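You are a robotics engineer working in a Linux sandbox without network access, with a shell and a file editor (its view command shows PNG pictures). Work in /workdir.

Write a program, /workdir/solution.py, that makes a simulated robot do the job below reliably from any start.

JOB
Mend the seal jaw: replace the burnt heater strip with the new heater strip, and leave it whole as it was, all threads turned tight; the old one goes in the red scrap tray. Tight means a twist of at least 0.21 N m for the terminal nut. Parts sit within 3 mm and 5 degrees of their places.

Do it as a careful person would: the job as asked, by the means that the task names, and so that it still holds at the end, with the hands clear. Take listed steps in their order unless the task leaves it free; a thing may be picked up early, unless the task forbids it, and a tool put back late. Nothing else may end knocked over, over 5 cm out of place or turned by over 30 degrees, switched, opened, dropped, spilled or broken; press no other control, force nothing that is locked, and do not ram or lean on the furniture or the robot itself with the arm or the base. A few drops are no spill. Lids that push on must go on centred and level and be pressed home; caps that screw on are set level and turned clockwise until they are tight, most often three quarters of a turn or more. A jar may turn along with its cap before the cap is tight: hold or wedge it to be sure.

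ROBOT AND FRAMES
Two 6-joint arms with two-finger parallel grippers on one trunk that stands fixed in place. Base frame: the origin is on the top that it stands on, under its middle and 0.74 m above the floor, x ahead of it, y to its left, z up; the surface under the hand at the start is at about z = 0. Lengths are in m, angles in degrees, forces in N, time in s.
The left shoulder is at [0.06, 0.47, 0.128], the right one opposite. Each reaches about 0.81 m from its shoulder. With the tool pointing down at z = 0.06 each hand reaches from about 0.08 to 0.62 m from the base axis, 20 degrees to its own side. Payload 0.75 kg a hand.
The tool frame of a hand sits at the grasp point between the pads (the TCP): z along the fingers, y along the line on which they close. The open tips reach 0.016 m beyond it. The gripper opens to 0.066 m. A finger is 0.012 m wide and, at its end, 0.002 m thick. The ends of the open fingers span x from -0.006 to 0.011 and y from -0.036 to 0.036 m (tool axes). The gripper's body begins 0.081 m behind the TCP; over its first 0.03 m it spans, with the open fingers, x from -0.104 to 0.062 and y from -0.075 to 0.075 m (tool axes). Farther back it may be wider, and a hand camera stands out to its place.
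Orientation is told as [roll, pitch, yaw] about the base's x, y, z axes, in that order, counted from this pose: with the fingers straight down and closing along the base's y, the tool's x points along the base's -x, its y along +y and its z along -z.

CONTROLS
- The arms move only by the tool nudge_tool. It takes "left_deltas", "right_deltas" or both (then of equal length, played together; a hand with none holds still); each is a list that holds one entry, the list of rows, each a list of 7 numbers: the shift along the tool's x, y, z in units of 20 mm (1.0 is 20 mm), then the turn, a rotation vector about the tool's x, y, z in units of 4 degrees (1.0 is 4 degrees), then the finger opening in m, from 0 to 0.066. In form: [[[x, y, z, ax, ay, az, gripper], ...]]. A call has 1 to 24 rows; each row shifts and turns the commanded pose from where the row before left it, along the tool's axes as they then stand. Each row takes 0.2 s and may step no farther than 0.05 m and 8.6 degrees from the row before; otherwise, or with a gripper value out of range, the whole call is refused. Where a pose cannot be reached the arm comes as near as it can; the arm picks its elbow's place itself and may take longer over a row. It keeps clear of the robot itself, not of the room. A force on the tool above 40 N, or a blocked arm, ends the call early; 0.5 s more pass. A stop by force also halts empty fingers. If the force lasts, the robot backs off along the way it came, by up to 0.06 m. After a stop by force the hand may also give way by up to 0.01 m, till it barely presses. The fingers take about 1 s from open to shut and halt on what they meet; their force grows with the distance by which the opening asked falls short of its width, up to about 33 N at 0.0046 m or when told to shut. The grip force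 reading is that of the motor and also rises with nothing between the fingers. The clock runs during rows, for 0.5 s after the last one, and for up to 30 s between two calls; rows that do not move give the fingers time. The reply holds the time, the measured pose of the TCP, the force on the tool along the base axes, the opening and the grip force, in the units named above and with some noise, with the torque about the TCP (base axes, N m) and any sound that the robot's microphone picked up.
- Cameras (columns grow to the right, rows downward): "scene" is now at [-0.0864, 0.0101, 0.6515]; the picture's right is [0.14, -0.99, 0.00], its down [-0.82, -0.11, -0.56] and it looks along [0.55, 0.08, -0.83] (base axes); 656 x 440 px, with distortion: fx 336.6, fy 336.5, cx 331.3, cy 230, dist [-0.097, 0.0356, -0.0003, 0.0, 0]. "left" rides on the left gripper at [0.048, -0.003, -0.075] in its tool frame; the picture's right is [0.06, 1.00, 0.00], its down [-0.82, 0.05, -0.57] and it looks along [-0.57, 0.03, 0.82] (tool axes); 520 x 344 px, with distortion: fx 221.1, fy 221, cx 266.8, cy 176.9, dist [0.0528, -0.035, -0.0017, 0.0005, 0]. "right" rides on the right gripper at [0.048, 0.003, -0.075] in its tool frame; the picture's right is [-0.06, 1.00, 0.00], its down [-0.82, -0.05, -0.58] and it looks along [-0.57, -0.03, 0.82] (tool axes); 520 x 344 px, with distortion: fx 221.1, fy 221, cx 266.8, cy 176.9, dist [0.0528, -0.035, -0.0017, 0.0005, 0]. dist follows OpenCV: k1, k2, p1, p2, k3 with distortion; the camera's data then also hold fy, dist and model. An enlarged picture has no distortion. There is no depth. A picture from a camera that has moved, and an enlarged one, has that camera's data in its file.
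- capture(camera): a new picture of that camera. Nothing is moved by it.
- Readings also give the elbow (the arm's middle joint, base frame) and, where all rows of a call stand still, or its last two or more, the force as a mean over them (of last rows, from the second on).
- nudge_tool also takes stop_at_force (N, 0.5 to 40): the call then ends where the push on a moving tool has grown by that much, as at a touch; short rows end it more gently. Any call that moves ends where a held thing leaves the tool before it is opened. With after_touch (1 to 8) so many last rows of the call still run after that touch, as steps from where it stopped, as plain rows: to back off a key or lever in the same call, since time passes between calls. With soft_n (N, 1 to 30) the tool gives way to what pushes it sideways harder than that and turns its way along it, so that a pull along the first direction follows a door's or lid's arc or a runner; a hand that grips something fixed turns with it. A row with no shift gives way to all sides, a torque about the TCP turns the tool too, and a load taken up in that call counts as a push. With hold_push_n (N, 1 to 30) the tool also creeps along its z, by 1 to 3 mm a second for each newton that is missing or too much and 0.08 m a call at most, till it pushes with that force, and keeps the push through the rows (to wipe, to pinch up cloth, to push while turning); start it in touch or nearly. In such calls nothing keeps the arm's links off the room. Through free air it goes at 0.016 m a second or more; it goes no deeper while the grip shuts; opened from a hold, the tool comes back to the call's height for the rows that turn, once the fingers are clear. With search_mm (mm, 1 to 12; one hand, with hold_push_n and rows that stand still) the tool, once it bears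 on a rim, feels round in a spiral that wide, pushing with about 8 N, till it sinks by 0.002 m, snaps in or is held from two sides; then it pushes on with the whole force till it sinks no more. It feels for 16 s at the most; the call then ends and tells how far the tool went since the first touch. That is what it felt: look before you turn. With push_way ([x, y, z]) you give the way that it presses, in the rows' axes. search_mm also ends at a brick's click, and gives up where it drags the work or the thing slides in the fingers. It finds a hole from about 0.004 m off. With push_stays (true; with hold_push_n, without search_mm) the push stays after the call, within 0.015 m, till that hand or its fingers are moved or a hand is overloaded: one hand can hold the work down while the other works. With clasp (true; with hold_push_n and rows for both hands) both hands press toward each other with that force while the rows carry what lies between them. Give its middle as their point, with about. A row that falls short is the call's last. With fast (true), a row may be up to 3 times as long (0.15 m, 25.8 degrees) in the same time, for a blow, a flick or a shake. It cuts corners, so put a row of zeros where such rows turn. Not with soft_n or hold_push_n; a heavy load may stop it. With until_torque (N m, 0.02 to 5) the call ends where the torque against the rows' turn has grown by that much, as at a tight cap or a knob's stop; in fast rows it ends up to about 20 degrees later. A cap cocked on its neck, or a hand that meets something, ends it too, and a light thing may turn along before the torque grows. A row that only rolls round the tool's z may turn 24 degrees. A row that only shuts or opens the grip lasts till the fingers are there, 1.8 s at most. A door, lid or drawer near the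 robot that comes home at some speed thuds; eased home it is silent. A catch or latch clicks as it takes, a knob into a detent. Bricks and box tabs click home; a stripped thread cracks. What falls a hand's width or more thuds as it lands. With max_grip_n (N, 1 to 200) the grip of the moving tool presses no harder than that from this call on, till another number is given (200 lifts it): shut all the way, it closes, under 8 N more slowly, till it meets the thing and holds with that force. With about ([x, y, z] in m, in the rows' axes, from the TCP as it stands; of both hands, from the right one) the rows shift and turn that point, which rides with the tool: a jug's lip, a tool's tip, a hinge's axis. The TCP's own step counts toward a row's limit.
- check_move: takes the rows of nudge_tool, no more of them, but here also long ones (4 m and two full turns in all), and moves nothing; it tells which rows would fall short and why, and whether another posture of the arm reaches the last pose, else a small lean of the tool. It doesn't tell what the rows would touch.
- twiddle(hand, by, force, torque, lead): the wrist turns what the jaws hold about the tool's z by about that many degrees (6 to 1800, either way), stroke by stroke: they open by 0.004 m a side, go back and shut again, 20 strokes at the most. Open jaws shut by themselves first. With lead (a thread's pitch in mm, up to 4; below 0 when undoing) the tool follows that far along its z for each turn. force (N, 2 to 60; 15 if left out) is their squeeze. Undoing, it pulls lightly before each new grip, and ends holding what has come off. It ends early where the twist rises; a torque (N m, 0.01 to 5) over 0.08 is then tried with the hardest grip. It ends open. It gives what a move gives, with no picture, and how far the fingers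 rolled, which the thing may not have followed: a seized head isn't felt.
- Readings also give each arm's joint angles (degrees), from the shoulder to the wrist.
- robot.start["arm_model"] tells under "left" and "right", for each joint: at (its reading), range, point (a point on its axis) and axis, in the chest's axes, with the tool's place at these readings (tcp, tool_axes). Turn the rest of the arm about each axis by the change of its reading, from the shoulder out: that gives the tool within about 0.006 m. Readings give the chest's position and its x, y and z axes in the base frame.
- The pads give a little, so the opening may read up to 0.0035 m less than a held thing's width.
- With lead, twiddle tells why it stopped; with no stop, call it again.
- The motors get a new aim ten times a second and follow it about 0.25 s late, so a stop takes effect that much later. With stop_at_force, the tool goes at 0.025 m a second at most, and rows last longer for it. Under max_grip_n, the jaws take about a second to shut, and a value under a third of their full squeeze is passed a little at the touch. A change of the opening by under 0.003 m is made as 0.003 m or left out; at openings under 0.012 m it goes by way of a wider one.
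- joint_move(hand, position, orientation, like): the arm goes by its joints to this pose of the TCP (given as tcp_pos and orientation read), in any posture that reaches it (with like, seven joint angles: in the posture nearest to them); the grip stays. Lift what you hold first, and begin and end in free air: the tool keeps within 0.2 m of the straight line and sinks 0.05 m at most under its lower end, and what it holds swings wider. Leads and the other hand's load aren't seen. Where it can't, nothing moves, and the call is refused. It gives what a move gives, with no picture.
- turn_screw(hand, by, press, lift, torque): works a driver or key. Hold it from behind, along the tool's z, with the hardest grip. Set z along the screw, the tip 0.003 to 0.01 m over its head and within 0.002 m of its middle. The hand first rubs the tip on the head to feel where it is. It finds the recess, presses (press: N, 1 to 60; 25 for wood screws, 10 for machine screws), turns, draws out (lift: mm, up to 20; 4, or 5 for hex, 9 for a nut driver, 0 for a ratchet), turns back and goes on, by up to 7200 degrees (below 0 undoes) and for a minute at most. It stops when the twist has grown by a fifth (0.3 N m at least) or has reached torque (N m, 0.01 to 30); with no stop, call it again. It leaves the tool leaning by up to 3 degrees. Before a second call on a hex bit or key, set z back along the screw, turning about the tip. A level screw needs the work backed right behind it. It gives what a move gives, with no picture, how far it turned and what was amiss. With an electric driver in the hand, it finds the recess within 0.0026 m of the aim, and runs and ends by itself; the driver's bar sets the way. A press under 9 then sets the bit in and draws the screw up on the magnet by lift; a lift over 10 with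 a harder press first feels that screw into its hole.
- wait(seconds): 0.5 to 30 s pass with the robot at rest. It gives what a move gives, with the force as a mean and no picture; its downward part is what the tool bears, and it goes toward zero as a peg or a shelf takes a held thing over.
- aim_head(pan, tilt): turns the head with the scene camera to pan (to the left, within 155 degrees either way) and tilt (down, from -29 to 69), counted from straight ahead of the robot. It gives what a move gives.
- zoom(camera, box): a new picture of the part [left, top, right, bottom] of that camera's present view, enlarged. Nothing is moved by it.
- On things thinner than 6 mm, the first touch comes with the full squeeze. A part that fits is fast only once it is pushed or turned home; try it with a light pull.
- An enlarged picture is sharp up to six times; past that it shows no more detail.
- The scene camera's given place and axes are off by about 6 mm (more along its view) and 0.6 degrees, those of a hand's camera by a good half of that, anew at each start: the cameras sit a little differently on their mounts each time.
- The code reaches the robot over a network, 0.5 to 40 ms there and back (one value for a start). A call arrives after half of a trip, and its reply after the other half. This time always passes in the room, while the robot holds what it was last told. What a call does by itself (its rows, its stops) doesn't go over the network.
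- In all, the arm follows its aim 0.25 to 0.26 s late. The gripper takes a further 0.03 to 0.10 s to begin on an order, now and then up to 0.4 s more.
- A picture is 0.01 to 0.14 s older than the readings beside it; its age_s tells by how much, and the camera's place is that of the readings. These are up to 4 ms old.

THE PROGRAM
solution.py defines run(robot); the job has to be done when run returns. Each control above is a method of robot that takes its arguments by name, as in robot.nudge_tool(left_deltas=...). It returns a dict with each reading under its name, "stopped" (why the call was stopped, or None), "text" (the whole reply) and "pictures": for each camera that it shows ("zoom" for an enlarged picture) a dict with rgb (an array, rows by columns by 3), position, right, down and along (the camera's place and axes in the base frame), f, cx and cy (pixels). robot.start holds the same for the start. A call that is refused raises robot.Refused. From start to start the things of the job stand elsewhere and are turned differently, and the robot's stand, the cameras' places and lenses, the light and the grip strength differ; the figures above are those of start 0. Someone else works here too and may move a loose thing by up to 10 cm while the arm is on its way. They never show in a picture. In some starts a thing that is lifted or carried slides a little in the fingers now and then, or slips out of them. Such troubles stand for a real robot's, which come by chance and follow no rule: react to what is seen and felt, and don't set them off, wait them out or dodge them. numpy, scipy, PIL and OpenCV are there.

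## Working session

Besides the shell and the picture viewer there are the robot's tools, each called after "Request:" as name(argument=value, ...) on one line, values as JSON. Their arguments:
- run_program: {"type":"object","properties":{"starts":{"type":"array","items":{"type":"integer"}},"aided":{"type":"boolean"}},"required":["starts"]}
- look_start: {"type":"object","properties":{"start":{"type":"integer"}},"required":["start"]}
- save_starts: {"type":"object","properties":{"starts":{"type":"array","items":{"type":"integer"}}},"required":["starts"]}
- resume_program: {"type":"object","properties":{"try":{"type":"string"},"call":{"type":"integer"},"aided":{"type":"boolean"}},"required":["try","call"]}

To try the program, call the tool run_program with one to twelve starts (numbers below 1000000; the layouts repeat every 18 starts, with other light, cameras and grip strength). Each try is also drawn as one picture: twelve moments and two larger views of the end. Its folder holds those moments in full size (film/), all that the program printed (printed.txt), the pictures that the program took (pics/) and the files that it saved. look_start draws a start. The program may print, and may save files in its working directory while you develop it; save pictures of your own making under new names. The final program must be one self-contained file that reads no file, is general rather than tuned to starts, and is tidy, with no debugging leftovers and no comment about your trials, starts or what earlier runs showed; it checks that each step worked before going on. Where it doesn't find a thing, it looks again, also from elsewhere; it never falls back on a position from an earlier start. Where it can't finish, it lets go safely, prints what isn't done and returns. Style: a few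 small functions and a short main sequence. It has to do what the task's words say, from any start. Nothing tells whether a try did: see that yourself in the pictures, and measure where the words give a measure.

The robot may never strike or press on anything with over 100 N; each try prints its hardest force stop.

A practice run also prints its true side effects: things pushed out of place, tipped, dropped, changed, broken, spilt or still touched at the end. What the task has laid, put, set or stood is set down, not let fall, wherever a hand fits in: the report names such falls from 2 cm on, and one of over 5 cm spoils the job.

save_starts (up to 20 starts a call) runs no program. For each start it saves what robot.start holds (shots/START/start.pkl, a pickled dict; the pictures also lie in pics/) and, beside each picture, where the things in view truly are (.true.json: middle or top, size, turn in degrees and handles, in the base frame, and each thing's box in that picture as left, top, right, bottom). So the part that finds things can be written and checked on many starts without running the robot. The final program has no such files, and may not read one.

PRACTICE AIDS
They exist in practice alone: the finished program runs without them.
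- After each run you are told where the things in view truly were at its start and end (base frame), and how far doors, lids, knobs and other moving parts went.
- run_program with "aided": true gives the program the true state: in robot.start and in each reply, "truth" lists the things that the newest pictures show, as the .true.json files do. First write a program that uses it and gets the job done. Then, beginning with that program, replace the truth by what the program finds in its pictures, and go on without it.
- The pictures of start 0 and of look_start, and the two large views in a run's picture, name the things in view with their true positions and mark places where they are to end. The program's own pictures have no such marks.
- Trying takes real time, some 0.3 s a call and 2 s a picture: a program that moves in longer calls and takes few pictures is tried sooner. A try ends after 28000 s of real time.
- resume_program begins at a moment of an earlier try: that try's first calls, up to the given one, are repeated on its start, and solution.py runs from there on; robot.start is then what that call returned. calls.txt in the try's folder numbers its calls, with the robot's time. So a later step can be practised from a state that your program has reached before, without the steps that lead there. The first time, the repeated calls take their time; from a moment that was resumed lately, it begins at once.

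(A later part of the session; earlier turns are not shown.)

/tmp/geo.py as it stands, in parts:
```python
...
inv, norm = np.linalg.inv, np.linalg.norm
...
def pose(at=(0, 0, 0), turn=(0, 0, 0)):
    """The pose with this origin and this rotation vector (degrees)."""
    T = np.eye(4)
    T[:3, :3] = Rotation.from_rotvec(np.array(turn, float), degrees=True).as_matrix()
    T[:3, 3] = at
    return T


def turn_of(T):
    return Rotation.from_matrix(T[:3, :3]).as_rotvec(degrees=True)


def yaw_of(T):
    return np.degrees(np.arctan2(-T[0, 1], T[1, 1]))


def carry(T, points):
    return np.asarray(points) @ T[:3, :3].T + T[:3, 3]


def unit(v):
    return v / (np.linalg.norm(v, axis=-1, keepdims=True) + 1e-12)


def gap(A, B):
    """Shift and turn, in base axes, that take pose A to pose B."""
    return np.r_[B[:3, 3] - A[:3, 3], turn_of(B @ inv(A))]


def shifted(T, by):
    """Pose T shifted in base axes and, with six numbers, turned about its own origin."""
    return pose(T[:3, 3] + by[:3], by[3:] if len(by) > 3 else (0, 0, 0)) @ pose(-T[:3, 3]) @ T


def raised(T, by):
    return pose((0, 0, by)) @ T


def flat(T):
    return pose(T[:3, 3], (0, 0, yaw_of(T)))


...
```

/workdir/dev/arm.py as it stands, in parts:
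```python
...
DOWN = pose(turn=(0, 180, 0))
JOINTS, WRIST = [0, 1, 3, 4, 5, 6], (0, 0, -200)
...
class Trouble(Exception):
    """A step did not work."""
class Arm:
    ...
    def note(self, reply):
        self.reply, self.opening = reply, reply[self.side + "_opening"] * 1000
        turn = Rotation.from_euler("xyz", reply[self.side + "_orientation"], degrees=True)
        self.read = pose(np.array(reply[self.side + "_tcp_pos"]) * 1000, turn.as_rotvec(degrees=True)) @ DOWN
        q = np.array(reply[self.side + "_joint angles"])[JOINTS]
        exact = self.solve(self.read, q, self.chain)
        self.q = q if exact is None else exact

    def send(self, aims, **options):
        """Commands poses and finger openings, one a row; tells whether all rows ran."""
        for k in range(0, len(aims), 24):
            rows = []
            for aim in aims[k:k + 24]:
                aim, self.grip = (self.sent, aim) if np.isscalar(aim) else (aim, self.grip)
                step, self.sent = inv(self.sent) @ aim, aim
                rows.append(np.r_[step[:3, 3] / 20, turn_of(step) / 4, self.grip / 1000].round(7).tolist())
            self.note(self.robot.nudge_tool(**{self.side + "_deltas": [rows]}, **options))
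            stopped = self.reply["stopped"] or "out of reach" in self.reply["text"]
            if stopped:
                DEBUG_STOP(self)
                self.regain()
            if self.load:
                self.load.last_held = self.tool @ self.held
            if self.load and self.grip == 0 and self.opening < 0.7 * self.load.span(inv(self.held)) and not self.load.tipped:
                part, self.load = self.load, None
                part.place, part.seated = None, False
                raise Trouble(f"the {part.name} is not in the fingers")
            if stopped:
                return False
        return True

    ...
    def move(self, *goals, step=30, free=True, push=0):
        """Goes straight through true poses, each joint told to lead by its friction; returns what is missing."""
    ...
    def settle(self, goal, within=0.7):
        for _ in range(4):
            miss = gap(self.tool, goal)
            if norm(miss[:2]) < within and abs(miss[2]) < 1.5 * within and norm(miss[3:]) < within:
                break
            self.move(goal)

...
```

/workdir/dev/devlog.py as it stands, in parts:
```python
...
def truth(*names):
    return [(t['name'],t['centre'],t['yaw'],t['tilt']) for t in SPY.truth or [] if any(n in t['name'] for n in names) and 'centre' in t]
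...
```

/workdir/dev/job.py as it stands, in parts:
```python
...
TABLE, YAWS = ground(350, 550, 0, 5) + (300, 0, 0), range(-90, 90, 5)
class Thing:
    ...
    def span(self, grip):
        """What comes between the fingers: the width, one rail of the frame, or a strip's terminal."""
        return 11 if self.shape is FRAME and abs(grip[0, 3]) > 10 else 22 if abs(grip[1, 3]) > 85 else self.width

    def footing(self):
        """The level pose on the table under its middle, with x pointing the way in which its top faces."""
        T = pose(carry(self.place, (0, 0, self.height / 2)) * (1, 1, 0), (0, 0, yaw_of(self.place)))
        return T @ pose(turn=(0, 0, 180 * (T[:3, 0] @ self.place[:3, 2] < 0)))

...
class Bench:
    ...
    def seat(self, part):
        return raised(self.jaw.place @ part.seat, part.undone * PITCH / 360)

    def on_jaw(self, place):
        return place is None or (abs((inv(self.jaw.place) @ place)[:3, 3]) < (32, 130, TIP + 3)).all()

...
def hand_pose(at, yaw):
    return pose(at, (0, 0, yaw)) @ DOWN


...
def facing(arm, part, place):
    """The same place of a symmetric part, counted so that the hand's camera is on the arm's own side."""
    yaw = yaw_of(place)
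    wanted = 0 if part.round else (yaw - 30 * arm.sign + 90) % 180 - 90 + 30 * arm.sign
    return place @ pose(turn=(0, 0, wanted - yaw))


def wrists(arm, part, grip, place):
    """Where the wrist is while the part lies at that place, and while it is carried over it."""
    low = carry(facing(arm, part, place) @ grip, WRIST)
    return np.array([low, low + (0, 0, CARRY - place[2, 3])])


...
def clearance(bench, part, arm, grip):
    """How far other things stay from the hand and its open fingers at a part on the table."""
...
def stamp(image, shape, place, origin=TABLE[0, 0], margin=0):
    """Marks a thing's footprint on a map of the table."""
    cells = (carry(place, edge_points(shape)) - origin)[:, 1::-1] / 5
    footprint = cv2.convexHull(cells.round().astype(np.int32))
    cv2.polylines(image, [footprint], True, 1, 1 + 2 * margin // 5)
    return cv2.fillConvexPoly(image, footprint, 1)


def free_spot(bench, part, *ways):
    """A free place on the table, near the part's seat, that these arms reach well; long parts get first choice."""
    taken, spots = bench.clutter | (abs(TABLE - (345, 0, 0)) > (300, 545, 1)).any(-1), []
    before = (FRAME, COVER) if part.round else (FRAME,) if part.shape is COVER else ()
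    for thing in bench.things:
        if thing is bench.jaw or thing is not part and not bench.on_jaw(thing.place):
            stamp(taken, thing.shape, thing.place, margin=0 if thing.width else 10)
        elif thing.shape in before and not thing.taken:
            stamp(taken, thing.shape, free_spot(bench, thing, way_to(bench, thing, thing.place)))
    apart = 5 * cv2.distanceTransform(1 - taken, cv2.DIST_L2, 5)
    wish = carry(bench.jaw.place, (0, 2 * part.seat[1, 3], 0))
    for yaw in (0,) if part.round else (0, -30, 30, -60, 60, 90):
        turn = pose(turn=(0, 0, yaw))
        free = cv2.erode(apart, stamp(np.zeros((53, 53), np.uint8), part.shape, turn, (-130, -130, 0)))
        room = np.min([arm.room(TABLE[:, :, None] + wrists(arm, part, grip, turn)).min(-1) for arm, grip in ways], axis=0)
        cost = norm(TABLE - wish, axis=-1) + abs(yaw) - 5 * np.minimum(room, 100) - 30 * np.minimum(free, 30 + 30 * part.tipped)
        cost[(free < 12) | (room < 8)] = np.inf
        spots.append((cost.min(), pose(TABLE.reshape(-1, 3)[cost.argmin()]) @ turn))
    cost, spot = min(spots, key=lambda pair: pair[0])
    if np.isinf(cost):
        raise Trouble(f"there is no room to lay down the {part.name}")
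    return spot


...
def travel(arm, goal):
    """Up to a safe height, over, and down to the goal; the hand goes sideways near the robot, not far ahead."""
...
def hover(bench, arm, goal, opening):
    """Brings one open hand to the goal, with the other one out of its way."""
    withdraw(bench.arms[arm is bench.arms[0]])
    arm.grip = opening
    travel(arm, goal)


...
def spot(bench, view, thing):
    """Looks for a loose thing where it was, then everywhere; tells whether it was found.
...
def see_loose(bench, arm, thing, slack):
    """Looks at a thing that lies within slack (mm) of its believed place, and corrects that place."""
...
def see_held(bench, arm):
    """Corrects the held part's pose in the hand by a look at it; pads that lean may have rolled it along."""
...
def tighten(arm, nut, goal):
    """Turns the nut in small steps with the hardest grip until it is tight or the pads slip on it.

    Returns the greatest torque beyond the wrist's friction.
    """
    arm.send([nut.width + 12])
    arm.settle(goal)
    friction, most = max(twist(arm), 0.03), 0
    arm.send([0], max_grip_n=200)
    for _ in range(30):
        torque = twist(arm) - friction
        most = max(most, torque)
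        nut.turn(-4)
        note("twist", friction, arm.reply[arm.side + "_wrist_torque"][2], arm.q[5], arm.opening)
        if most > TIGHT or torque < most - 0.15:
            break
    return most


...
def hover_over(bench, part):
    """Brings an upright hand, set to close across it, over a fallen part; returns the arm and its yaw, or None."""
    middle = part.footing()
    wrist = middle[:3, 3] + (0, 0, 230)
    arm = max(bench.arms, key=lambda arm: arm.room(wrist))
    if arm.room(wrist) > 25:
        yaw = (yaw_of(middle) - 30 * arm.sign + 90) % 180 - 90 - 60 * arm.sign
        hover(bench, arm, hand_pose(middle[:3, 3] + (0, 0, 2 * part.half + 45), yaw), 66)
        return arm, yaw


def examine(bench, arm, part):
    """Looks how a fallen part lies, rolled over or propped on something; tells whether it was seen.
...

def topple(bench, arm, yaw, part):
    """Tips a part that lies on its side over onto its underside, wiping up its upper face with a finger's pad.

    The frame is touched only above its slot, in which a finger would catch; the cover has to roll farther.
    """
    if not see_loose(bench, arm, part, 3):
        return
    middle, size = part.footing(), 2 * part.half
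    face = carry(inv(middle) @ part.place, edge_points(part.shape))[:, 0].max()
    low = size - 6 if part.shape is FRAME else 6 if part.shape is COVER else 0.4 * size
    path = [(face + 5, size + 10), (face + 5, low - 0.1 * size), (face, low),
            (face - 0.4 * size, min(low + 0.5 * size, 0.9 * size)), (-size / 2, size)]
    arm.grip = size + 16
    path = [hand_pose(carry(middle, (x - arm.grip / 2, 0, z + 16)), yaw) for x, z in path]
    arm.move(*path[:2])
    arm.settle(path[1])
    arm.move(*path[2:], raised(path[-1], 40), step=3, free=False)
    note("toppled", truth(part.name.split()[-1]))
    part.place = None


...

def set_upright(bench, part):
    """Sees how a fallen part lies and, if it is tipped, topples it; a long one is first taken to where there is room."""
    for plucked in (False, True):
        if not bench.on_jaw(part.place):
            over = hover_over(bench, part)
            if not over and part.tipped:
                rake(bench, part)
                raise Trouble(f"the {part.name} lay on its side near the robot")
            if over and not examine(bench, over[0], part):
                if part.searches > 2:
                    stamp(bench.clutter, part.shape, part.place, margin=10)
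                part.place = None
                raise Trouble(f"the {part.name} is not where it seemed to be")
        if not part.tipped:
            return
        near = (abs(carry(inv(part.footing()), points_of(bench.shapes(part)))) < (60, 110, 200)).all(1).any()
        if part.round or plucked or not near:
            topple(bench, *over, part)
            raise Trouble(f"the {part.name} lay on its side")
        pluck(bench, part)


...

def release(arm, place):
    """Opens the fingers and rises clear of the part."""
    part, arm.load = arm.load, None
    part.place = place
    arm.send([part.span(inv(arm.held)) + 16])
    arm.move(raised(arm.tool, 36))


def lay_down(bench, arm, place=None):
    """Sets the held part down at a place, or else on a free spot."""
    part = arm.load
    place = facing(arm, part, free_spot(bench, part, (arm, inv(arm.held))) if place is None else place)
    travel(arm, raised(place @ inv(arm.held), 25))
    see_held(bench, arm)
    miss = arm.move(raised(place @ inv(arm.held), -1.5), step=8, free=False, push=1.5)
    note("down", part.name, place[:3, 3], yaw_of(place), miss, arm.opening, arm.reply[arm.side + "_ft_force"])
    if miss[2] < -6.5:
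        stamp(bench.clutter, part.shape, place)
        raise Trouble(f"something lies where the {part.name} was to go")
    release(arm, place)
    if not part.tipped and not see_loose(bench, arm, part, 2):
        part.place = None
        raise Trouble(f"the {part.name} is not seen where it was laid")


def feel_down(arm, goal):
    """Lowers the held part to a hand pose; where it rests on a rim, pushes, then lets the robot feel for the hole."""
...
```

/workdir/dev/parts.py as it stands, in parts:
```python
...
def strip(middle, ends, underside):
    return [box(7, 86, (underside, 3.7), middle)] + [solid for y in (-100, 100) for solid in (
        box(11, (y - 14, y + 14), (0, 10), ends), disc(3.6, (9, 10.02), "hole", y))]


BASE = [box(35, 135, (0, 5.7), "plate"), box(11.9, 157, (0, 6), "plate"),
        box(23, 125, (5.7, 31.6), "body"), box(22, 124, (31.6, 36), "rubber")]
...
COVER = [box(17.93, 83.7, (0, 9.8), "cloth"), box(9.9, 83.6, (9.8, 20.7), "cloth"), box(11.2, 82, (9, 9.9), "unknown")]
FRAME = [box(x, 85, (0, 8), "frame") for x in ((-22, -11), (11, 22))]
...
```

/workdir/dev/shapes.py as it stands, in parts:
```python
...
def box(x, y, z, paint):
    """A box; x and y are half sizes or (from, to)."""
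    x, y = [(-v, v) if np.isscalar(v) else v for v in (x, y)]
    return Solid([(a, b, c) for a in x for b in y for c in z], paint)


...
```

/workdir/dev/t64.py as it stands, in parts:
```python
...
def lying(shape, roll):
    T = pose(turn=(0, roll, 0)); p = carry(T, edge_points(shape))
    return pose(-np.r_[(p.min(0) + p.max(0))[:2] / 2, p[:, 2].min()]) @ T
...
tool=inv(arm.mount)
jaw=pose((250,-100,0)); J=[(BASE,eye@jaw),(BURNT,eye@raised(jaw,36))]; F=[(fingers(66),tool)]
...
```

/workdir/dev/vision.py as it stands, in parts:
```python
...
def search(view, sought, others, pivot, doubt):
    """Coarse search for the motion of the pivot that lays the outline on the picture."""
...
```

```bash
cd /workdir; cat dev/devlog.py dev/dbg.py dev/inject.py; cat dev/shapes.py; diff dev/old/v36/job.py dev/job.py | grep '^<' | cut -c1-170
```

```text
import pickle, time, os
LOG=[]; COST={}; PRINT=False
def DEBUG(arm,tag,views,seen,pivot,x,share,left):
    M=pivot@pose(x[:3],x[3:])@inv(pivot)
    names='+'.join(NAMES.get(id(s),'?') for s,T in seen[0])[:24]
    k=SPY.calls
    note(f'  [{k}] t={SPY.time} {names} share {share:.2f} x',x,'sd',np.sqrt(np.diag(left)))
    LOG.append(dict(tag=tag,call=k,side=arm and arm.side,views=[dict(v.__dict__,rgb=v.rgb.astype(np.uint8),tones=None) for v in views],
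        seen=[[(NAMES.get(id(s),'?'),T) for s,T in g] for g in seen],M=M,pivot=pivot,x=x,share=share,left=left,
        q=arm and arm.q,mount=arm and arm.mount,tool=arm and arm.tool,opening=arm and arm.opening))
    sheet([overlay(v,[(s,M@T) for s,T in seen[0]],seen[1],1,f'{k} {names} {share:.2f}') for v in views],f'fit{k:04d}_{len(LOG)%10}.jpg',len(views))
def note(*a):
    with open('notes.txt','a') as f: print(*a,file=f)
def DEBUG_STOP(arm):
    note('!!',SPY.calls,said(arm.reply))
    if arm.load and 'left the tool' in arm.reply['text']:
        was=arm.tool@arm.held; arm.picture(); SPY.wait(seconds=1); arm.picture(); SPY.capture(camera='scene')
        note('SLIP',arm.load.name,'from',arm.load.place[:3,3],'at',was[:3,3],'now',truth(arm.load.name.split()[-1]))
MOVES=[]
def DEBUG_MOVE(arm,q0,before,q,cmd,free): MOVES.append(dict(call=SPY.calls,side=arm.side,q0=q0,before=before,goal=q,cmd=cmd,got=arm.q,free=free,load=arm.load and arm.load.name))
def dump(**kw):
    pickle.dump(dict(log=LOG,moves=MOVES,**kw),open('log.pkl','wb'))
    print('cost',{k:(v[0],round(v[1]),round(v[2])) for k,v in COST.items()},'real',round(time.time()-SPY.t0))
def truth(*names):
    return [(t['name'],t['centre'],t['yaw'],t['tilt']) for t in SPY.truth or [] if any(n in t['name'] for n in names) and 'centre' in t]
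def said(r): return [l for l in r['text'].split('\n') if not l.startswith(('left_','right_','chest','head'))]
NAMES={id(v):k for k,v in globals().items() if k.isupper() and isinstance(v,list) and v and isinstance(v[0],Solid)}
class Spy:
    def setup(self,robot):
        self.robot=robot; self.start=robot.start; self.Refused=robot.Refused; self.calls=0; self.time=robot.start.get('time',0); self.truth=robot.start.get('truth'); self.t0=time.time()
        return self
    def __getattr__(self,name):
        f=getattr(self.__dict__['robot'],name)
        def g(**kw):
            t=time.time(); r=f(**kw); self.calls+=1
            c=COST.setdefault(name,[0,0,0]); c[0]+=1; c[1]+=time.time()-t; c[2]+=r.get('time',self.time)-self.time
            self.time=r.get('time',self.time); self.truth=r.get('truth') or self.truth
            return r
        return g
SPY=Spy()
def checkpoint(bench,label):
    """Saves the program's state so that a later run can go on from this call."""
    st=dict(calls=SPY.calls,label=label,arms=[{k:v for k,v in a.__dict__.items() if k not in('robot','lens','reply','load')} for a in bench.arms], loads=[a.load and a.load.name for a in bench.arms],
            lens=[a.lens.__dict__ for a in bench.arms],
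            things={n:{k:v for k,v in t.__dict__.items() if k in('place','seated','undone','fast','last_held','searches','fallen')} for n,t in ((t.name,t) for t in bench.things)},clutter=bench.clutter,head=bench.head)
    pickle.dump(st,open(f'state{SPY.calls}.pkl','wb')); note('==',SPY.calls,f't={SPY.time}',label,truth(label.split()[-1])); print('==',SPY.calls,f't={SPY.time}',label) if PRINT else 0
def restore(path):
    st=pickle.load(open(path,'rb')); SPY.calls=st['calls']; arms=[]
    for d,l in zip(st['arms'],st['lens']):
        a=Arm.__new__(Arm); a.__dict__.update(d); a.robot=SPY; a.reply=SPY.start; a.lens=View.__new__(View); a.lens.__dict__.update(l); arms.append(a)
    bench=Bench.__new__(Bench); A=globals()['Arm']; it=iter(arms); globals()['Arm']=lambda r,s: next(it); bench.__init__(SPY); globals()['Arm']=A
    bench.T=T={t.name:t for t in bench.things}; bench.clutter=st['clutter']; bench.head=st.get('head',pose())
    for n,d in st['things'].items():
        if d.pop('taken',False): d['last_held']=d['place']
        T[n].__dict__.update(d)
    for a,n in zip(arms,st.get('loads',[None,None])): a.load=n and T[n]
    return bench
def DEBUG_END(): dump()
def restore_mid(path,call,robot):
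    """State from an earlier checkpoint, with the arms as the resumed call left them."""
    bench=restore(path); SPY.calls=call
    for a in bench.arms: a.note(robot.start); a.regain(); a.grip=max(a.opening,0)
    return bench
def show(*keep):
    print("".join(l[:170].rstrip('\n')+'\n' for l in open("notes.txt") if not l.startswith("  [") or any(k in l for k in keep))); dump()

def cold(robot,k,seated):
    """State rebuilt from pictures, for a moment of a try that saved none."""
    st=pickle.load(open(f'/workdir/shots/{k}/start.pkl','rb')); now=robot.start; SPY.start=st; bench=Bench(SPY); SPY.start=now
    for a in bench.arms: a.note(now); a.regain(); a.grip=66; a.send([66])
    bench.T={t.name:t for t in bench.things}
    for t in bench.things[2:]: t.seated=t.name in seated
    prepare(bench); return bench
def overlay(view, sought, others, scale=2, extra=None):
    im=cv2.resize(view.rgb.astype(np.uint8),None,fx=scale,fy=scale,interpolation=cv2.INTER_CUBIC)
    points, across, step, weight = outline(view, sought, others)
    if len(points):
        here=view.pixels(points); g=max(1,PLAY*view.f[0]/np.median(points[:,2])); off,clear=edge_offsets(view,here,across,step,2.5*g)
        for p,o,c in zip(here,off,clear):
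            col=(0,255,0) if abs(o)<1.5*g and c>0.3 else (255,0,255)
            q=(p+0.5)*scale-0.5
            cv2.circle(im,(int(round(q[0]*8)),int(round(q[1]*8))),8,col,-1,cv2.LINE_AA,3)
    if extra: cv2.putText(im,extra,(4,18),0,0.6,(255,255,0),2)
    return im
def sheet(ims,out,cols=3):
    h=max(i.shape[0] for i in ims); w=max(i.shape[1] for i in ims)
    W=np.zeros((h*((len(ims)+cols-1)//cols),w*cols,3),np.uint8)
    for k,i in enumerate(ims): W[h*(k//cols):h*(k//cols)+i.shape[0],w*(k%cols):w*(k%cols)+i.shape[1]]=i
    cv2.imwrite(out,W[:,:,::-1])
np.set_printoptions(precision=2,suppress=True,linewidth=200)
def loadpic(path):
    import json
    d=json.load(open(path.replace('.png','.json'))); d['rgb']=cv2.imread(path)[:,:,::-1].copy(); return d
_send,_run=Arm.send,run
DROP=dict(rng=None,left=None,count={})
def send(self,aims,**o):
    part=self.load
    if not part or part.seated or self.grip!=0 or o:
        if not part and o.get('max_grip_n') is None: pass
        return _send(self,aims,**o)
    if DROP.get('held') is not DROP.get('take'):
        DROP['held']=DROP['take']; rng=DROP['rng']; n=DROP['count'][part.name]=DROP['count'].get(part.name,0)
        DROP['left']=(rng.uniform(8,65) if rng.random()<0.6 else rng.uniform(65,330)) if rng.random()<CHANCE/(1+n) else 1e9
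    last=self.sent
    for k,aim in enumerate(aims):
        if np.isscalar(aim): break
        DROP['left']-=norm(aim[:3,3]-last[:3,3]); last=aim
        if DROP['left']<0:
            DROP['left']=1e9; DROP['count'][part.name]+=1
            _send(self,aims[:k+1]); was=self.tool@self.held
            self.load=None; _send(self,[part.width+5,self.sent,self.sent]); self.load=part
            self.picture(); SPY.capture(camera='scene')
            note('DROP',SPY.calls,part.name,'at',was[:3,3].round(),'now',truth(part.name.split()[0 if 'strip' in part.name else -1]))
            return _send(self,[0])
    return _send(self,aims,**o)
Arm.send=send
_take=take
def take(*a):
    DROP['take']=object(); return _take(*a)
CHANCE=0.5
def run(robot):
    DROP['rng']=np.random.default_rng(int(abs(robot.start['left_tcp_pos'][0]+robot.start['left_ft_force'][1])*1e5)); _run(robot)
# ---------------------------------------------------------------- shapes of the things

PAINTS = dict(table=(140, 150, 138), plate=(62, 66, 76), body=(135, 135, 135), rubber=(145, 62, 50),
              frame=(52, 51, 53), shade=(16, 16, 16), cloth=(185, 140, 85),
              brass=(160, 122, 28), hole=(50, 36, 10), ceramic=(205, 200, 185), dim=(118, 114, 104), steel=(165, 165, 170),
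              mica=(235, 222, 190), soot=(58, 54, 50), tarnish=(66, 50, 26),
              tray=(170, 45, 45), finger=(30, 30, 30), unknown=(1, 1, 1))
PAINT = {name: k for k, name in enumerate(PAINTS)}


class Solid:
    """A convex piece of one colour: its bounding planes and points along its edges."""

    def __init__(self, corners, paint):
        corners = np.array(corners, float)
        self.paint = PAINT[paint]
        planes = ConvexHull(corners).equations
        self.planes = planes[np.unique(planes.round(4) + 0.0, axis=0, return_index=True)[1]]
        on = (abs(corners @ self.planes[:, :3].T + self.planes[:, 3]) < 1e-3).astype(int)
        points, ways = [], []
        for a, b in zip(*np.nonzero(np.triu(on @ on.T >= 2, 1))):
            n = int(np.ceil(norm(corners[b] - corners[a]) / 2))
            points += [corners[a] + (corners[b] - corners[a]) * (k + 0.5) / n for k in range(n)]
            ways += [(corners[b] - corners[a]) / n] * n
        self.points, self.ways = np.array(points), np.array(ways)


def box(x, y, z, paint):
    """A box; x and y are half sizes or (from, to)."""
    x, y = [(-v, v) if np.isscalar(v) else v for v in (x, y)]
    return Solid([(a, b, c) for a in x for b in y for c in z], paint)


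def disc(radius, z, paint, y=0, top=None):
    """An upright cylinder, or a cone that narrows to the radius top."""
    turns = np.arange(24) * np.pi / 12
    return Solid([(r * np.cos(a), y + r * np.sin(a), h) for a in turns
                  for r, h in zip((radius, top or radius), z)], paint)


def edge_points(shape):
    return np.vstack([solid.points for solid in shape])


def points_of(things):
    """The edge points of things given as (shape, pose)."""
    return np.vstack([carry(T, edge_points(shape)) for shape, T in things])


def lying(shape, roll):
    """The pose in which a shape that is rolled about its y axis rests on the table, centred over the origin."""
    points = carry(pose(turn=(0, roll, 0)), edge_points(shape))
    return pose((-(points[:, 0].min() + points[:, 0].max()) / 2, 0, -points[:, 2].min()), (0, roll, 0))
<         self.undone, self.fast, self.searches, self.last_held = 0, False, 0, None
<         half, _, height = edge_points(shape).max(0)
<         self.on_side = pose((-height / 2, 0, half), (0, 90, 0))
<         """What comes between the fingers: the whole width, or off the middle one rail of the frame."""
<         return 11 if self.shape is FRAME and abs(grip[0, 3]) > 10 else self.width
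<     for arm, step, rail in product(bench.arms, range(-4, 5), (0, -1, 1) if part.shape is FRAME else (0,)):
<         for k, grip in enumerate(grips(arm, part)):
<             grip = (pose(turn=(0, 0, 15 * step)) if part.round else pose((16.5 * rail, 15 * step, 0))) @ grip
<                 ways.append((k + 2 * abs(step) + 8 * abs(rail) - room / 3 - 4 * clear, arm, grip))
<         cost = norm(TABLE - wish, axis=-1) + abs(yaw) - 5 * np.minimum(room, 100) - 30 * np.minimum(free, 30)
<     sides = [(thing.shape, pose(turn=(0, 0, a)) @ thing.on_side) for a in range(0, 360 * thing.taken, 30 if thing.round else 180)]
<         thing.place = raised(place, -points_of([(thing.shape, place)])[:, 2].min())
<     half, _, height = edge_points(part.shape).max(0)
<     rib, roll = (11, 68) if part.shape is FRAME else (0, 90)
<     lying = [pose(((a + b) / 2, 0, (c + d) / 2), np.degrees([d - c, 0, a - b]) / (2 * STUD)) for (a, c), (b, d) in product(ends, ends)]
<     part.place, thin = facing(arm, part, part.place), part.hold == 16
<     arm.load, part.fast, part.searches = part, False, 0
< def topple(bench, part):
<     The frame is touched only above its slot, in which a finger would catch.
<     middle, top = part.place @ inv(part.on_side), 2 * part.on_side[2, 3]
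<     wrist = middle[:3, 3] + (0, 0, 230)
<     arm = max(bench.arms, key=lambda arm: arm.room(wrist))
<     if arm.room(wrist) < 25:
<         return rake(bench, part)
<     yaw = (yaw_of(middle) - 30 * arm.sign + 90) % 180 - 90 - 60 * arm.sign
<     hover(bench, arm, hand_pose(middle[:3, 3] + (0, 0, top + 45), yaw), 66)
<     views, others, ways = arm.pictures(*marks(part, part.place)), bench.shapes(part), []
<     for a in (0,) if part.shape is FRAME else (0, 180):
<         T = middle @ pose(turn=(0, 0, a)) @ part.on_side
<         share = arm.match(views, [(part.shape, T)], others, T, spread(3, 7, 7, 5, 1.5, 1.5))[1]
<         ways.append((share + 0.003 * min(norm(points_of(others) - carry(T, (0, 0, -top / 2)), axis=1).min(), 15), T))
<     part.place = max(ways, key=lambda way: way[0])[1]
<     if see_loose(bench, arm, part, 7):
<         middle, arm.grip, face = part.place @ inv(part.on_side), part.width + 16, -part.on_side[0, 3]
<         low = top - 6 if part.shape is FRAME else 0.4 * top
<         path = [(face + 5, top + 10), (face + 5, low - 0.1 * top), (face, low), (face - 0.4 * top, 0.9 * top), (-top / 2, top)]
<         path = [hand_pose(carry(middle, (x - arm.grip / 2, 0, z + 16)), yaw) for x, z in path]
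<         arm.move(*path[:2])
<         arm.settle(path[1])
<         arm.move(*path[2:], raised(path[-1], 40), step=3, free=False)
<         note("toppled", truth(part.name.split()[-1]))
<     else:
<         stamp(bench.clutter, part.shape, part.place, margin=10)
<     """Pinches a part that leans or lies on its side on the jaw by its upper edge, and stands it on the table."""
<     pinch = raised(part.on_side, 12 - 2 * part.on_side[2, 3])
<     edge = part.place @ pose(turn=(0, 0, 180 * (part.place[2, 0] > 0))) @ inv(pinch)
<     edge = edge if choose_grip(bench, part, edge) else flat(edge)
<     arm, grip = way_to(bench, part, edge)
<     faced, grip = facing(arm, part, edge), raised(grip, 16 - part.hold)
<     hover(bench, arm, faced @ raised(grip, 35), 36)
<     arm.move(faced @ grip)
<     note("pluck", arm.opening, turn_of(faced), truth(part.name.split()[-1]))
<     lay_down(bench, arm, spot @ part.on_side)
<     part.place = part.place @ inv(part.on_side) @ inv(faced) @ edge @ part.on_side
<     if part.tipped:
<         (pluck if bench.on_jaw(part.place) else topple)(bench, part)
<         raise Trouble(f"the {part.name} lay on its side")
```

```bash
cd /workdir; grep -v "^  \[" runs/067_start1007/notes.txt | cut -c1-230 | sed -n 1,50p
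```

```text
calibrate left [ 1.04 -2.16 -0.2   0.11 -0.   -0.06] 0.9166676808018257
calibrate right [-2.05 -1.87 -1.24 -0.16 -0.03  0.14] 0.9923882243639511
jaw 3.011586335641558 [ 252.28 -100.96    0.  ] 0.30955594240962697
spot scrap tray 0.95 (array([361.66, 180.65,  -0.09]), np.float64(0.028420885069011623), np.float64(1.0))
spot new strip 0.99 (array([ 388.25, -330.79,   -0.89]), np.float64(-2.5992578365819345), np.float64(1.0))
spot frame 0.99 (array([ 328.21, -397.31,   -1.44]), np.float64(-0.1000254254113008), np.float64(0.9999999999999999))
spot right bush 1.0 (array([249.12, 190.43,  -1.11]), np.float64(0.05577714367614434), np.float64(0.9999999999999999))
spot left bush 1.0 (array([ 441.58, -332.84,   -0.48]), np.float64(0.048824946927117974), np.float64(0.9999999999999999))
spot right nut 0.99 (array([248.36, 134.84,  -0.19]), np.float64(-0.22650733021016894), np.float64(0.9999999999999999))
spot left nut 1.0 (array([ 260.77, -322.09,   -0.38]), np.float64(0.06590737649788748), np.float64(1.0))
== 24 t=362.3 cold x []
found on jaw False
spot cover 0.5 (array([ 314.69, -104.54,   17.6 ]), np.float64(171.39995475112107), np.float64(2.2204460492503136e-16))
spot cover 0.55 (array([ 314.51, -106.01,   17.16]), np.float64(171.59112787726653), np.float64(2.220446049250313e-16))
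spot cover 0.63 (array([ 314.69, -103.92,   17.72]), np.float64(171.54950712515858), np.float64(2.2204460492503128e-16))
TROUBLE 59 the cover is lost
spot cover 0.65 (array([ 314.39, -104.52,   18.96]), np.float64(171.21601373616815), np.float64(2.2204460492503128e-16))
examined cover [ 0.36  0.27  0.64  0.64  0.63  0.09  0.02  0.23  0.64  0.75  0.8  -0.03  0.34] [ 317.46 -106.26   19.9 ] [-0.23 99.37 -0.28] [('seal cover', [0.305, -0.103, 0.018], -99.0, 100)]
pluck 9.0 [-0.39 -9.38 -8.61] [('seal cover', [0.305, -0.103, 0.018], -99.0, 99)]
down cover [ 134.9  -235.     17.93] -3.101813217528197e-14 [-0.21  1.49 -1.84  0.05 -0.01 -0.28] 9.0 [-0.6, -2.1, 7.8]
!! 96 ['time: 477.2', "right joints allow a turn about the tool's z of: [110.0, -230.0]", 'stops so far: 1, the hardest at 47 N', 'stopped in row 5 (right hand): the force on the tool passed its limit at 47 N (the readings are fro
TROUBLE 97 the right arm was stopped on its way
spot cover 0.5 (array([ 100.76, -236.95,    2.78]), np.float64(0.477369575081482), np.float64(1.0))
spot cover 0.41 (array([ 102.79, -235.99,    2.99]), np.float64(0.46557516889492806), np.float64(1.0))
spot cover 0.57 (array([  81.27, -235.69,   18.87]), np.float64(0.5067968086633208), np.float64(2.220446049250313e-16))
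!! 149 ['time: 534.9', "right joints allow a turn about the tool's z of: [110.0, -230.0]", 'stops so far: 2, the hardest at 47 N', 'stopped in row 4 (right hand): the force on the tool passed its limit at 46 N (the readings are fr
TROUBLE 150 the right arm was stopped on its way
spot cover 0.58 (array([ 100.78, -236.92,    2.68]), np.float64(0.4056828478510985), np.float64(0.9999999999999999))
spot cover 0.48 (array([ 102.71, -235.93,    3.01]), np.float64(0.45197482422263596), np.float64(1.0))
spot cover 0.54 (array([  81.2 , -235.25,   18.88]), np.float64(0.47804875469088665), np.float64(2.220446049250313e-16))
!! 202 ['time: 587.5', "right joints allow a turn about the tool's z of: [110.0, -230.0]", 'stops so far: 3, the hardest at 59 N', 'stopped in row 5 (right hand): the force on the tool passed its limit at 59 N (the readings are fr
TROUBLE 203 the right arm was stopped on its way
spot cover 0.58 (array([ 100.69, -236.24,    2.84]), np.float64(0.4076324587840259), np.float64(1.0))
spot cover 0.48 (array([ 102.71, -235.29,    2.82]), np.float64(0.3981337843248921), np.float64(0.9999999999999999))
spot cover 0.66 (array([  99.01, -236.04,    2.31]), np.float64(0.379102672348486), np.float64(0.9999999999999999))
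hand over cover right [ 0.82  9.53 28.7 ] [ 18.05 -13.34  88.98] 65.14605416727433
TROUBLE 257 the cover is not where it was
spot cover 0.5 (array([ 100.68, -236.22,    2.77]), np.float64(0.49752470956485495), np.float64(1.0))
spot cover 0.5 (array([ 102.66, -235.25,    3.02]), np.float64(0.4024688839416503), np.float64(1.0000000000000002))
spot cover 0.63 (array([  99.16, -236.11,    1.93]), np.float64(0.32908541521631185), np.float64(1.0))
hand over cover right [ 0.82  9.53 28.7 ] [ 18.05 -13.34  88.98] 65.22314989232746
TROUBLE 308 the cover is not where it was
spot cover 0.54 (array([ 100.67, -236.33,    2.73]), np.float64(0.40814998186718604), np.float64(1.0))
spot cover 0.45 (array([ 102.61, -235.24,    3.18]), np.float64(0.39344389743614766), np.float64(1.0000000000000002))
spot cover 0.72 (array([  98.96, -235.94,    2.44]), np.float64(0.4093499359591951), np.float64(0.9999999999999999))
hand over cover right [ 0.82  9.53 28.7 ] [ 18.05 -13.34  88.98] 65.08553380663056
TROUBLE 359 the cover is not where it was
spot cover 0.58 (array([ 100.97, -236.4 ,    1.96]), np.float64(0.3389477617375098), np.float64(1.0))
hand over cover right [ 0.41  9.53 28.7 ] [ 16.87 -14.52  89.  ] 65.20753168723962
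TROUBLE 384 the cover is not where it was
```

```bash
cd /workdir; grep "^!!" runs/067_start1007/notes.txt | cut -c1-900 | head -3; wc -l runs/067_start1007/calls.txt; grep -n "" runs/067_start1007/calls.txt | sed -n '298,304p;352,357p' | cut -c1-260; ls runs/067_start1007 | grep -v "^fit" ; ls runs/067_start1007/film
```

```text
!! 96 ['time: 477.2', "right joints allow a turn about the tool's z of: [110.0, -230.0]", 'stops so far: 1, the hardest at 47 N', 'stopped in row 5 (right hand): the force on the tool passed its limit at 47 N (the readings are from after the stop); the commanded pose is now the measured one']
!! 149 ['time: 534.9', "right joints allow a turn about the tool's z of: [110.0, -230.0]", 'stops so far: 2, the hardest at 47 N', 'stopped in row 4 (right hand): the force on the tool passed its limit at 46 N (the readings are from after the stop); the commanded pose is now the measured one']
!! 202 ['time: 587.5', "right joints allow a turn about the tool's z of: [110.0, -230.0]", 'stops so far: 3, the hardest at 59 N', 'stopped in row 5 (right hand): the force on the tool passed its limit at 59 N (the readings are from after the stop); the commanded pose is now the measured one']
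590 runs/067_start1007/calls.txt
298:298 466.9 s nudge_tool
299:299 468.9 s nudge_tool
300:300 470.4 s nudge_tool
301:301 475.8 s nudge_tool
302:302 477.2 s nudge_tool
303:303 478.0 s joint_move
304:304 481.4 s nudge_tool
352:352 528.6 s zoom
353:353 529.4 s zoom
354:354 533.5 s nudge_tool
355:355 534.9 s nudge_tool
356:356 535.6 s joint_move
357:357 539.0 s nudge_tool
calls.txt
film
film.png
log.pkl
notes.txt
pics
printed.txt
solution.py
state24.pkl
00_0s.png
01_46s.png
02_92s.png
03_135s.png
04_192s.png
05_304s.png
06_402s.png
07_540s.png
08_593s.png
09_652s.png
10_723s.png
11_787s.png
```

```bash
cd /workdir/runs/067_start1007; ls pics | sed -n '1,400p' | awk 'NR%1==0' | grep -v json | tr '\n' ' ' | cut -c1-1500; python3 - <<'E'
import cv2,numpy as np
ims=[cv2.imread(f'film/{n}.png') for n in ('06_402s','07_540s','08_593s')]
print([i.shape for i in ims]); cv2.imwrite('/tmp/a.png',np.hstack(ims))
E
```

```text
250_left.png 251_zoom.png 254_right.png 255_zoom.png 257_scene.png 258_zoom.png 260_scene.png 261_zoom.png 262_zoom.png 263_zoom.png 264_zoom.png 265_zoom.png 266_zoom.png 267_zoom.png 269_scene.png 270_zoom.png 271_zoom.png 272_zoom.png 273_zoom.png 274_zoom.png 275_zoom.png 276_zoom.png 278_right.png 279_zoom.png 280_zoom.png 282_right.png 283_zoom.png 285_zoom.png 286_zoom.png 287_zoom.png 288_zoom.png 290_right.png 291_zoom.png 292_zoom.png 293_zoom.png 294_zoom.png 295_zoom.png 296_zoom.png 298_right.png 299_zoom.png 301_zoom.png 302_zoom.png 303_zoom.png 304_zoom.png 307_scene.png 308_zoom.png 309_zoom.png 310_zoom.png 311_zoom.png 312_zoom.png 313_zoom.png 314_zoom.png 315_zoom.png 316_zoom.png 317_zoom.png 318_zoom.png 319_zoom.png 320_zoom.png 321_zoom.png 322_zoom.png 323_zoom.png 324_zoom.png 325_zoom.png 327_right.png 328_zoom.png 329_zoom.png 335_right.png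 336_zoom.png 337_zoom.png 347_scene.png 348_zoom.png 349_zoom.png 350_zoom.png 351_zoom.png 352_zoom.png 353_zoom.png 354_zoom.png 355_zoom.png 356_zoom.png 357_zoom.png 358_zoom.png 359_zoom.png 360_zoom.png 361_zoom.png 362_zoom.png 363_zoom.png 364_zoom.png 365_zoom.png 366_zoom.png 368_scene.png 369_zoom.png 370_zoom.png 371_zoom.png 372_zoom.png 373_zoom.png 374_zoom.png 375_zoom.png 376_zoom.png 377_zoom.png 378_zoom.png 379_zoom.png 380_zoom.png 382_scene.png 383_zoom.png 384_zoom.png 385_zoom.png 386_zoom.png 387_zoom.png 388_zoom.png 389_zoom.png 390_zoom.png 391_zoom.png 392_zoom.png 393_zoom.png 394_
[(400, 640, 3), (400, 640, 3), (400, 640, 3)]
```

View /tmp/a.png

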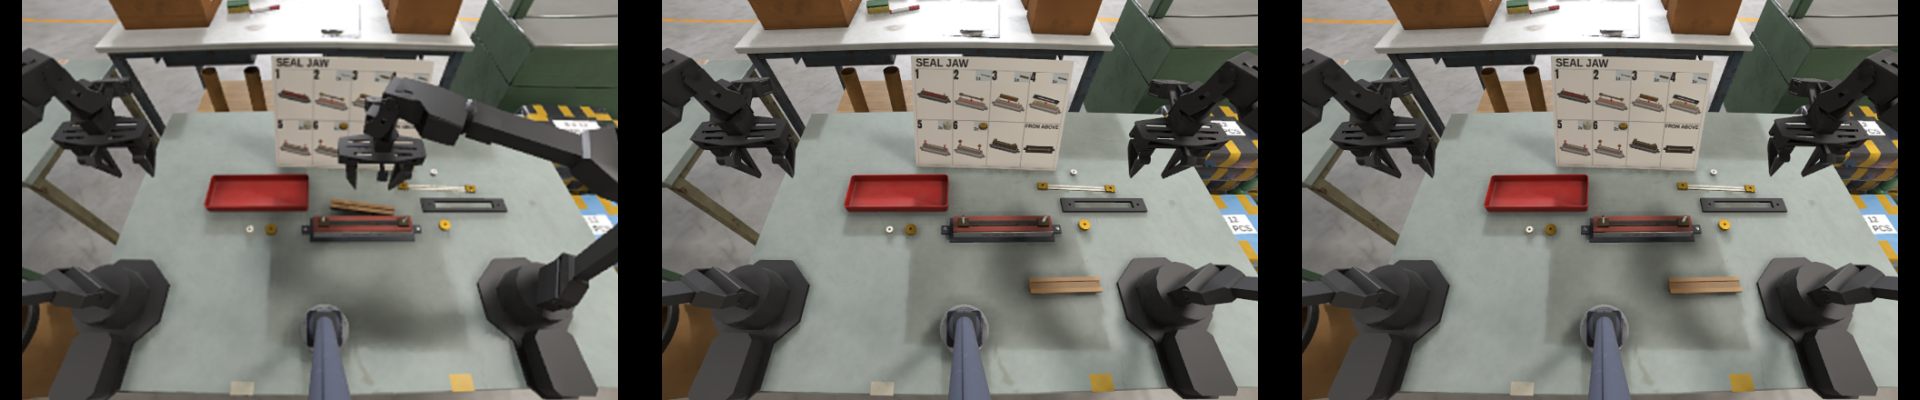

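```bash
cd /workdir; mkdir -p dev/old/v37; cp dev/*.py dev/old/v37/; python3 - <<'E'
import re
p='/workdir/dev/job.py'; s=open(p).read()
def rep(a,b):
    global s
    assert s.count(a)==1,(s.count(a),a); s=s.replace(a,b)
def repf(name,new):
    global s
    m=re.search(r'^def %s\(.*?(?=^\n\n(def |# ---))'%name,s,re.S|re.M); assert m,name
    s=s[:m.start()]+new.strip('\n')+'\n'+s[m.end():]
rep('''        """What comes between the fingers: the width, one rail of the frame, or a strip's terminal."""
        return 11 if self.shape is FRAME and abs(grip[0, 3]) > 10 else 22 if abs(grip[1, 3]) > 85 else self.width
''','''        """What comes between the fingers: a pinched edge, a rail or wall, a strip's terminal, or the whole width."""
        if abs(grip[2, 1]) > 0.7:
            return 8 * (self.width > 14)
        return 11 if abs(grip[0, 3]) > 10 and not self.round else 22 if abs(grip[1, 3]) > 85 else self.width
''')
rep('''def free_spot(bench, part, *ways):''','''def kernel(shape, place):
    return stamp(np.zeros((101, 101), np.uint8), shape, place, (-250, -250, 0))


def cramped(tall, arm, hand):
    """Where on the table a hand that leans far, as this one may, would meet something tall or stretch its wrist."""
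    if hand[2, 2] < -0.9:
        return np.zeros(tall.shape, bool)
    return (unit((TABLE - arm.points[1]) * (1, 1, 0)) @ hand[:3, 2] > 0.4) | (cv2.dilate(tall, kernel(HAND, hand)) > 0)


def free_spot(bench, part, *ways):''')
rep('''    wish = carry(bench.jaw.place, (0, 2 * part.seat[1, 3], 0))
''','''    wish, tall = carry(bench.jaw.place, (0, 2 * part.seat[1, 3], 0)), stamp(bench.clutter.copy(), BASE, bench.jaw.place)
''')
rep('''        free = cv2.erode(apart, stamp(np.zeros((53, 53), np.uint8), part.shape, turn, (-130, -130, 0)))
        room = np.min([arm.room(TABLE[:, :, None] + wrists(arm, part, grip, turn)).min(-1) for arm, grip in ways], axis=0)
''','''        free, room = cv2.erode(apart, kernel(part.shape, turn)), np.inf
        for arm, grip in ways:
            room = np.minimum(room, arm.room(TABLE[:, :, None] + wrists(arm, part, grip, turn)).min(-1))
            room = np.minimum(room, arm.room(TABLE + (0, 0, 230)) - 30) if part.tipped else room
            room[cramped(tall, arm, facing(arm, part, turn) @ grip)] = 0
''')
repf('rake','''
def sink(arm, by):
    """Lowers the hand in short steps; tells whether it went all the way before it came to rest on something."""
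    start = arm.tool
    return all(arm.move(raised(start, -depth), free=False)[2] > -4 for depth in range(5, by + 1, 5))


def rake(bench, part):
    """Draws a part that lies too near the robot away from it with the fingertips."""
    arm = bench.arms[int(part.place[1, 3] < 0)]
    place = facing(arm, part, part.footing())
    lack = 32 - arm.room(place[:3, 3] + (0, 0, 216))
    for lean in range(8, 33, 4) if arm.room(place[:3, 3] + (lack, 0, 216)) > 32 - lack / 2 else ():
        behind, ahead = (pose((x - part.half, 0, 2), (0, a, 0)) @ hand_pose((0, 0, 16), 0) for x, a in ((-22, lean), (lack, 8)))
        grip_in = inv(facing(arm, part, part.place)) @ place
        if arm.room(carry(place @ behind, WRIST)) > 10 and min(clearance(bench, part, arm, grip_in @ T) for T in (behind, ahead)) > 5:
            hover(bench, arm, raised(place @ behind, 40), 12 if part.round else 66)
            if sink(arm, 40):
                arm.move(place @ ahead, raised(place @ ahead, 40), step=8, free=False)
            note("raked", lean, lack, truth(part.name.split()[-1]))
            return
''')
rep('''    if arm.room(wrist) > 25:
''','''    if arm.room(wrist) > (25 if part.round else 10):
''')
repf('topple','''
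def topple(bench, arm, yaw, part):
    """Tips a round part that lies on its side over onto its underside, wiping up its top with a finger's pad."""
    if not see_loose(bench, arm, part, 3):
        return
    middle, size, face = part.footing(), 2 * part.half, part.height / 2
    path = [(face + 5, size + 10), (face + 5, 0.3 * size), (face, 0.4 * size), (face - 0.4 * size, 0.9 * size), (-size / 2, size)]
    arm.grip = size + 16
    path = [hand_pose(carry(middle, (x - arm.grip / 2, 0, z + 16)), yaw) for x, z in path]
    arm.move(*path[:2])
    arm.settle(path[1])
    arm.move(*path[2:], raised(path[-1], 40), step=3, free=False)
    note("toppled", truth(part.name.split()[-1]))
    part.place = None
''')
repf('pluck','''
def pinches(bench, arm, part):
    """Grips at an upper edge of a tipped part: their cost, the hand's pose and how it ends up once the pads shut.

    A cover that lies upside down is pinched by a wall where there is no room to lean the hand under its flange.
    """
    x, z = (13.2, 4.9) if part.shape is COVER else (part.half - 9, part.height / 2)
    place = facing(arm, part, part.place)
    for side, lean in product((-1, 1), range(-50, 51, 10)):
        edge = pose((side * x, 0, z))
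        hand = flat(place @ edge) @ pose(turn=(0, lean, 0)) @ hand_pose((0, 0, 11.5), -90 * arm.sign)
        grip = inv(place) @ hand
        askew = np.degrees(np.arctan2(grip[2, 2], -side * grip[0, 2]))
        by_wall = part.shape is COVER and askew > 46
        askew -= 90 * by_wall
        shut = edge @ pose(turn=(0, -side * askew, 0)) @ inv(edge) @ grip
        cell = tuple(((hand[:2, 3] - TABLE[0, 0, :2]) / 5).clip(0, np.subtract(TABLE.shape[:2], 1)).astype(int))
        if abs(askew) < 46 and arm.room(wrists(arm, part, grip, place)).min() > 0:
            clear = min(clearance(bench, part, arm, grip), 4)
            if clear > -6 and not cramped(bench.clutter, arm, shifted(hand, -hand[:3, 3]))[cell]:
                yield abs(askew) + abs(lean) / 2 + 80 * by_wall - 8 * clear, arm, grip, shut


def pluck(bench, part):
    """Pinches a tipped part by an edge and lays it on a free spot."""
    ways = [way for arm in bench.arms for way in pinches(bench, arm, part)]
    if not ways:
        rake(bench, part)
        raise Trouble(f"the {part.name} lay out of the fingers' reach")
    _, arm, grip, shut = min(ways, key=lambda way: way[0])
    part.place, on_jaw = facing(arm, part, part.place), bench.on_jaw(part.place)
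    hover(bench, arm, part.place @ grip @ pose((0, 0, -35)), 36 if on_jaw else 23)
    if not on_jaw:
        see_loose(bench, arm, part, 3)
    arm.move(part.place @ grip, step=12)
    note("pinch", arm.side, turn_of(inv(flat(arm.tool @ DOWN)) @ arm.tool @ DOWN), gap(part.place @ grip, arm.tool))
    arm.load, arm.held, part.searches = part, inv(shut), 0
    arm.send([0], max_grip_n=200)
    note("pluck", arm.opening, truth(part.name.split()[-1]))
    lay_down(bench, arm)
''')
repf('set_upright','''
def set_upright(bench, part):
    """Sees how a fallen part lies and, if it is tipped, puts it on its underside."""
    over = not bench.on_jaw(part.place) and hover_over(bench, part)
    if over and not examine(bench, over[0], part):
        if part.searches > 2:
            stamp(bench.clutter, part.shape, part.place, margin=10)
        part.place = None
        raise Trouble(f"the {part.name} is not where it seemed to be")
    if part.tipped and not part.round:
        pluck(bench, part)
    elif part.tipped:
        topple(bench, *over, part) if over else rake(bench, part)
        raise Trouble(f"the {part.name} lay on its side")
''')
repf('release','''
def release(arm, place):
    """Opens the fingers and rises clear of the part; a hand that leans far first draws back, and so tips it over."""
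    part, arm.load = arm.load, None
    part.place, arm.grip, back = place, part.span(inv(arm.held)) + 16, -arm.tool[:3, 2] * (1, 1, 0)
    if norm(back) > 0.5 and place is not None:
        arm.move(*[shifted(arm.tool, k * back - (0, 0, 5)) for k in (10, 70)], step=4, free=False)
    else:
        arm.send([arm.grip])
    arm.move(raised(arm.tool, 36))


def resting(part, grip):
    """How a held part is set down on a level spot: flat or, if it is pinched on edge, leaning toward upright."""
    roll = np.degrees(np.arctan2(abs(grip[0, 2]), -grip[2, 2]))
    return raised(lying(part.shape, -np.sign(grip[0, 3]) * (roll - 40)), 2) if roll > 45 else pose()
''')
repf('lay_down','''
def lay_down(bench, arm, place=None):
    """Sets the held part down at a place, or else on a free spot."""
    part, rest = arm.load, resting(arm.load, inv(arm.held))
    place = facing(arm, part, free_spot(bench, part, (arm, rest @ inv(arm.held))) if place is None else place)
    travel(arm, raised(place @ rest @ inv(arm.held), 25))
    see_held(bench, arm)
    miss = arm.move(raised(place @ rest @ inv(arm.held), -1.5), step=8, free=False, push=1.5)
    note("down", part.name, place[:3, 3], yaw_of(place), miss, arm.opening, arm.reply[arm.side + "_ft_force"], rest[2, 2] < 1 and truth(part.name.split()[-1]))
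    if miss[2] < -6.5:
        stamp(bench.clutter, part.shape, place)
        raise Trouble(f"something lies where the {part.name} was to go")
    release(arm, place @ pose((-12 * np.sign(rest[0, 2]), 0, 0)))
    note("let go", rest[2, 2] < 1 and (part.place[:3, 3], truth(part.name.split()[-1])))
    if not see_loose(bench, arm, part, 9 if rest[2, 2] < 1 else 2):
        part.place = None
        raise Trouble(f"the {part.name} is not seen where it was laid")
''')
rep('''    for _ in range(30):
        if arm.move(raised(arm.tool, -5), free=False)[2] < -4:
            break
    release(arm, None)''','''    sink(arm, 150)
    release(arm, None)''')
open(p,'w').write(s)
p='/workdir/dev/arm.py'; s=open(p).read()
rep(" and not self.load.tipped:",":")
open(p,'w').write(s)
p='/workdir/dev/parts.py'; s=open(p).read()
rep("BASE = [box(35",'HAND = [box((-104, 62), 75, (-111, -81), "unknown"), box(45, 45, (-240, -111), "unknown")]\nBASE = [box(35')
open(p,'w').write(s)
E
cat dev/t64.py; ls shots | tr '\n' ' '
```

```text
exec(open('/workdir/dev/off.py').read())
import time
def lying(shape, roll):
    T = pose(turn=(0, roll, 0)); p = carry(T, edge_points(shape))
    return pose(-np.r_[(p.min(0) + p.max(0))[:2] / 2, p[:, 2].min()]) @ T
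D='/workdir/runs/065_start1007/pics/'
views=[View(loadpic(D+n)) for n in ('455_right.png','456_zoom.png','457_zoom.png')]
eye=inv(views[0].told)
st=pickle.load(open('/workdir/shots/0/start.pkl','rb')); arm=mkarm(0,'right')
tool=inv(arm.mount)
jaw=pose((250,-100,0)); J=[(BASE,eye@jaw),(BURNT,eye@raised(jaw,36))]; F=[(fingers(66),tool)]
x,s,_=fit(views,J,F,eye@jaw,spread(10,10,6,3,3,3)); print('jaw',x,s); eye=eye@jaw@pose(x[:3],x[3:])@inv(jaw)
J=[(BASE,eye@jaw),(BURNT,eye@raised(jaw,36))]
ims=[]
for a in (0,180):
  for roll in (0,90,126,180):
    if a and roll in(0,180): continue
    T=eye@pose((305,-102,0),(0,0,-7+a))@lying(COVER,roll); piv=eye@pose((305,-102,0),(0,0,-7))
    x,s,_=fit(views,[(COVER,T)],J+F,piv,spread(6,6,1.5,1.5,1.5,2)); print(a,roll,round(s,2),x)
    M=piv@pose(x[:3],x[3:])@inv(piv)
    if roll in(126,180,0): ims+=[overlay(v,[(COVER,M@T)],J+F,1,f'{a} {roll} {s:.2f}') for v in views]
sheet(ims,'/tmp/m.jpg',3)
0 1 10 1000 1007 11 12 13 14 15 16 17 2 3 4 5 6 7 8 9 
```

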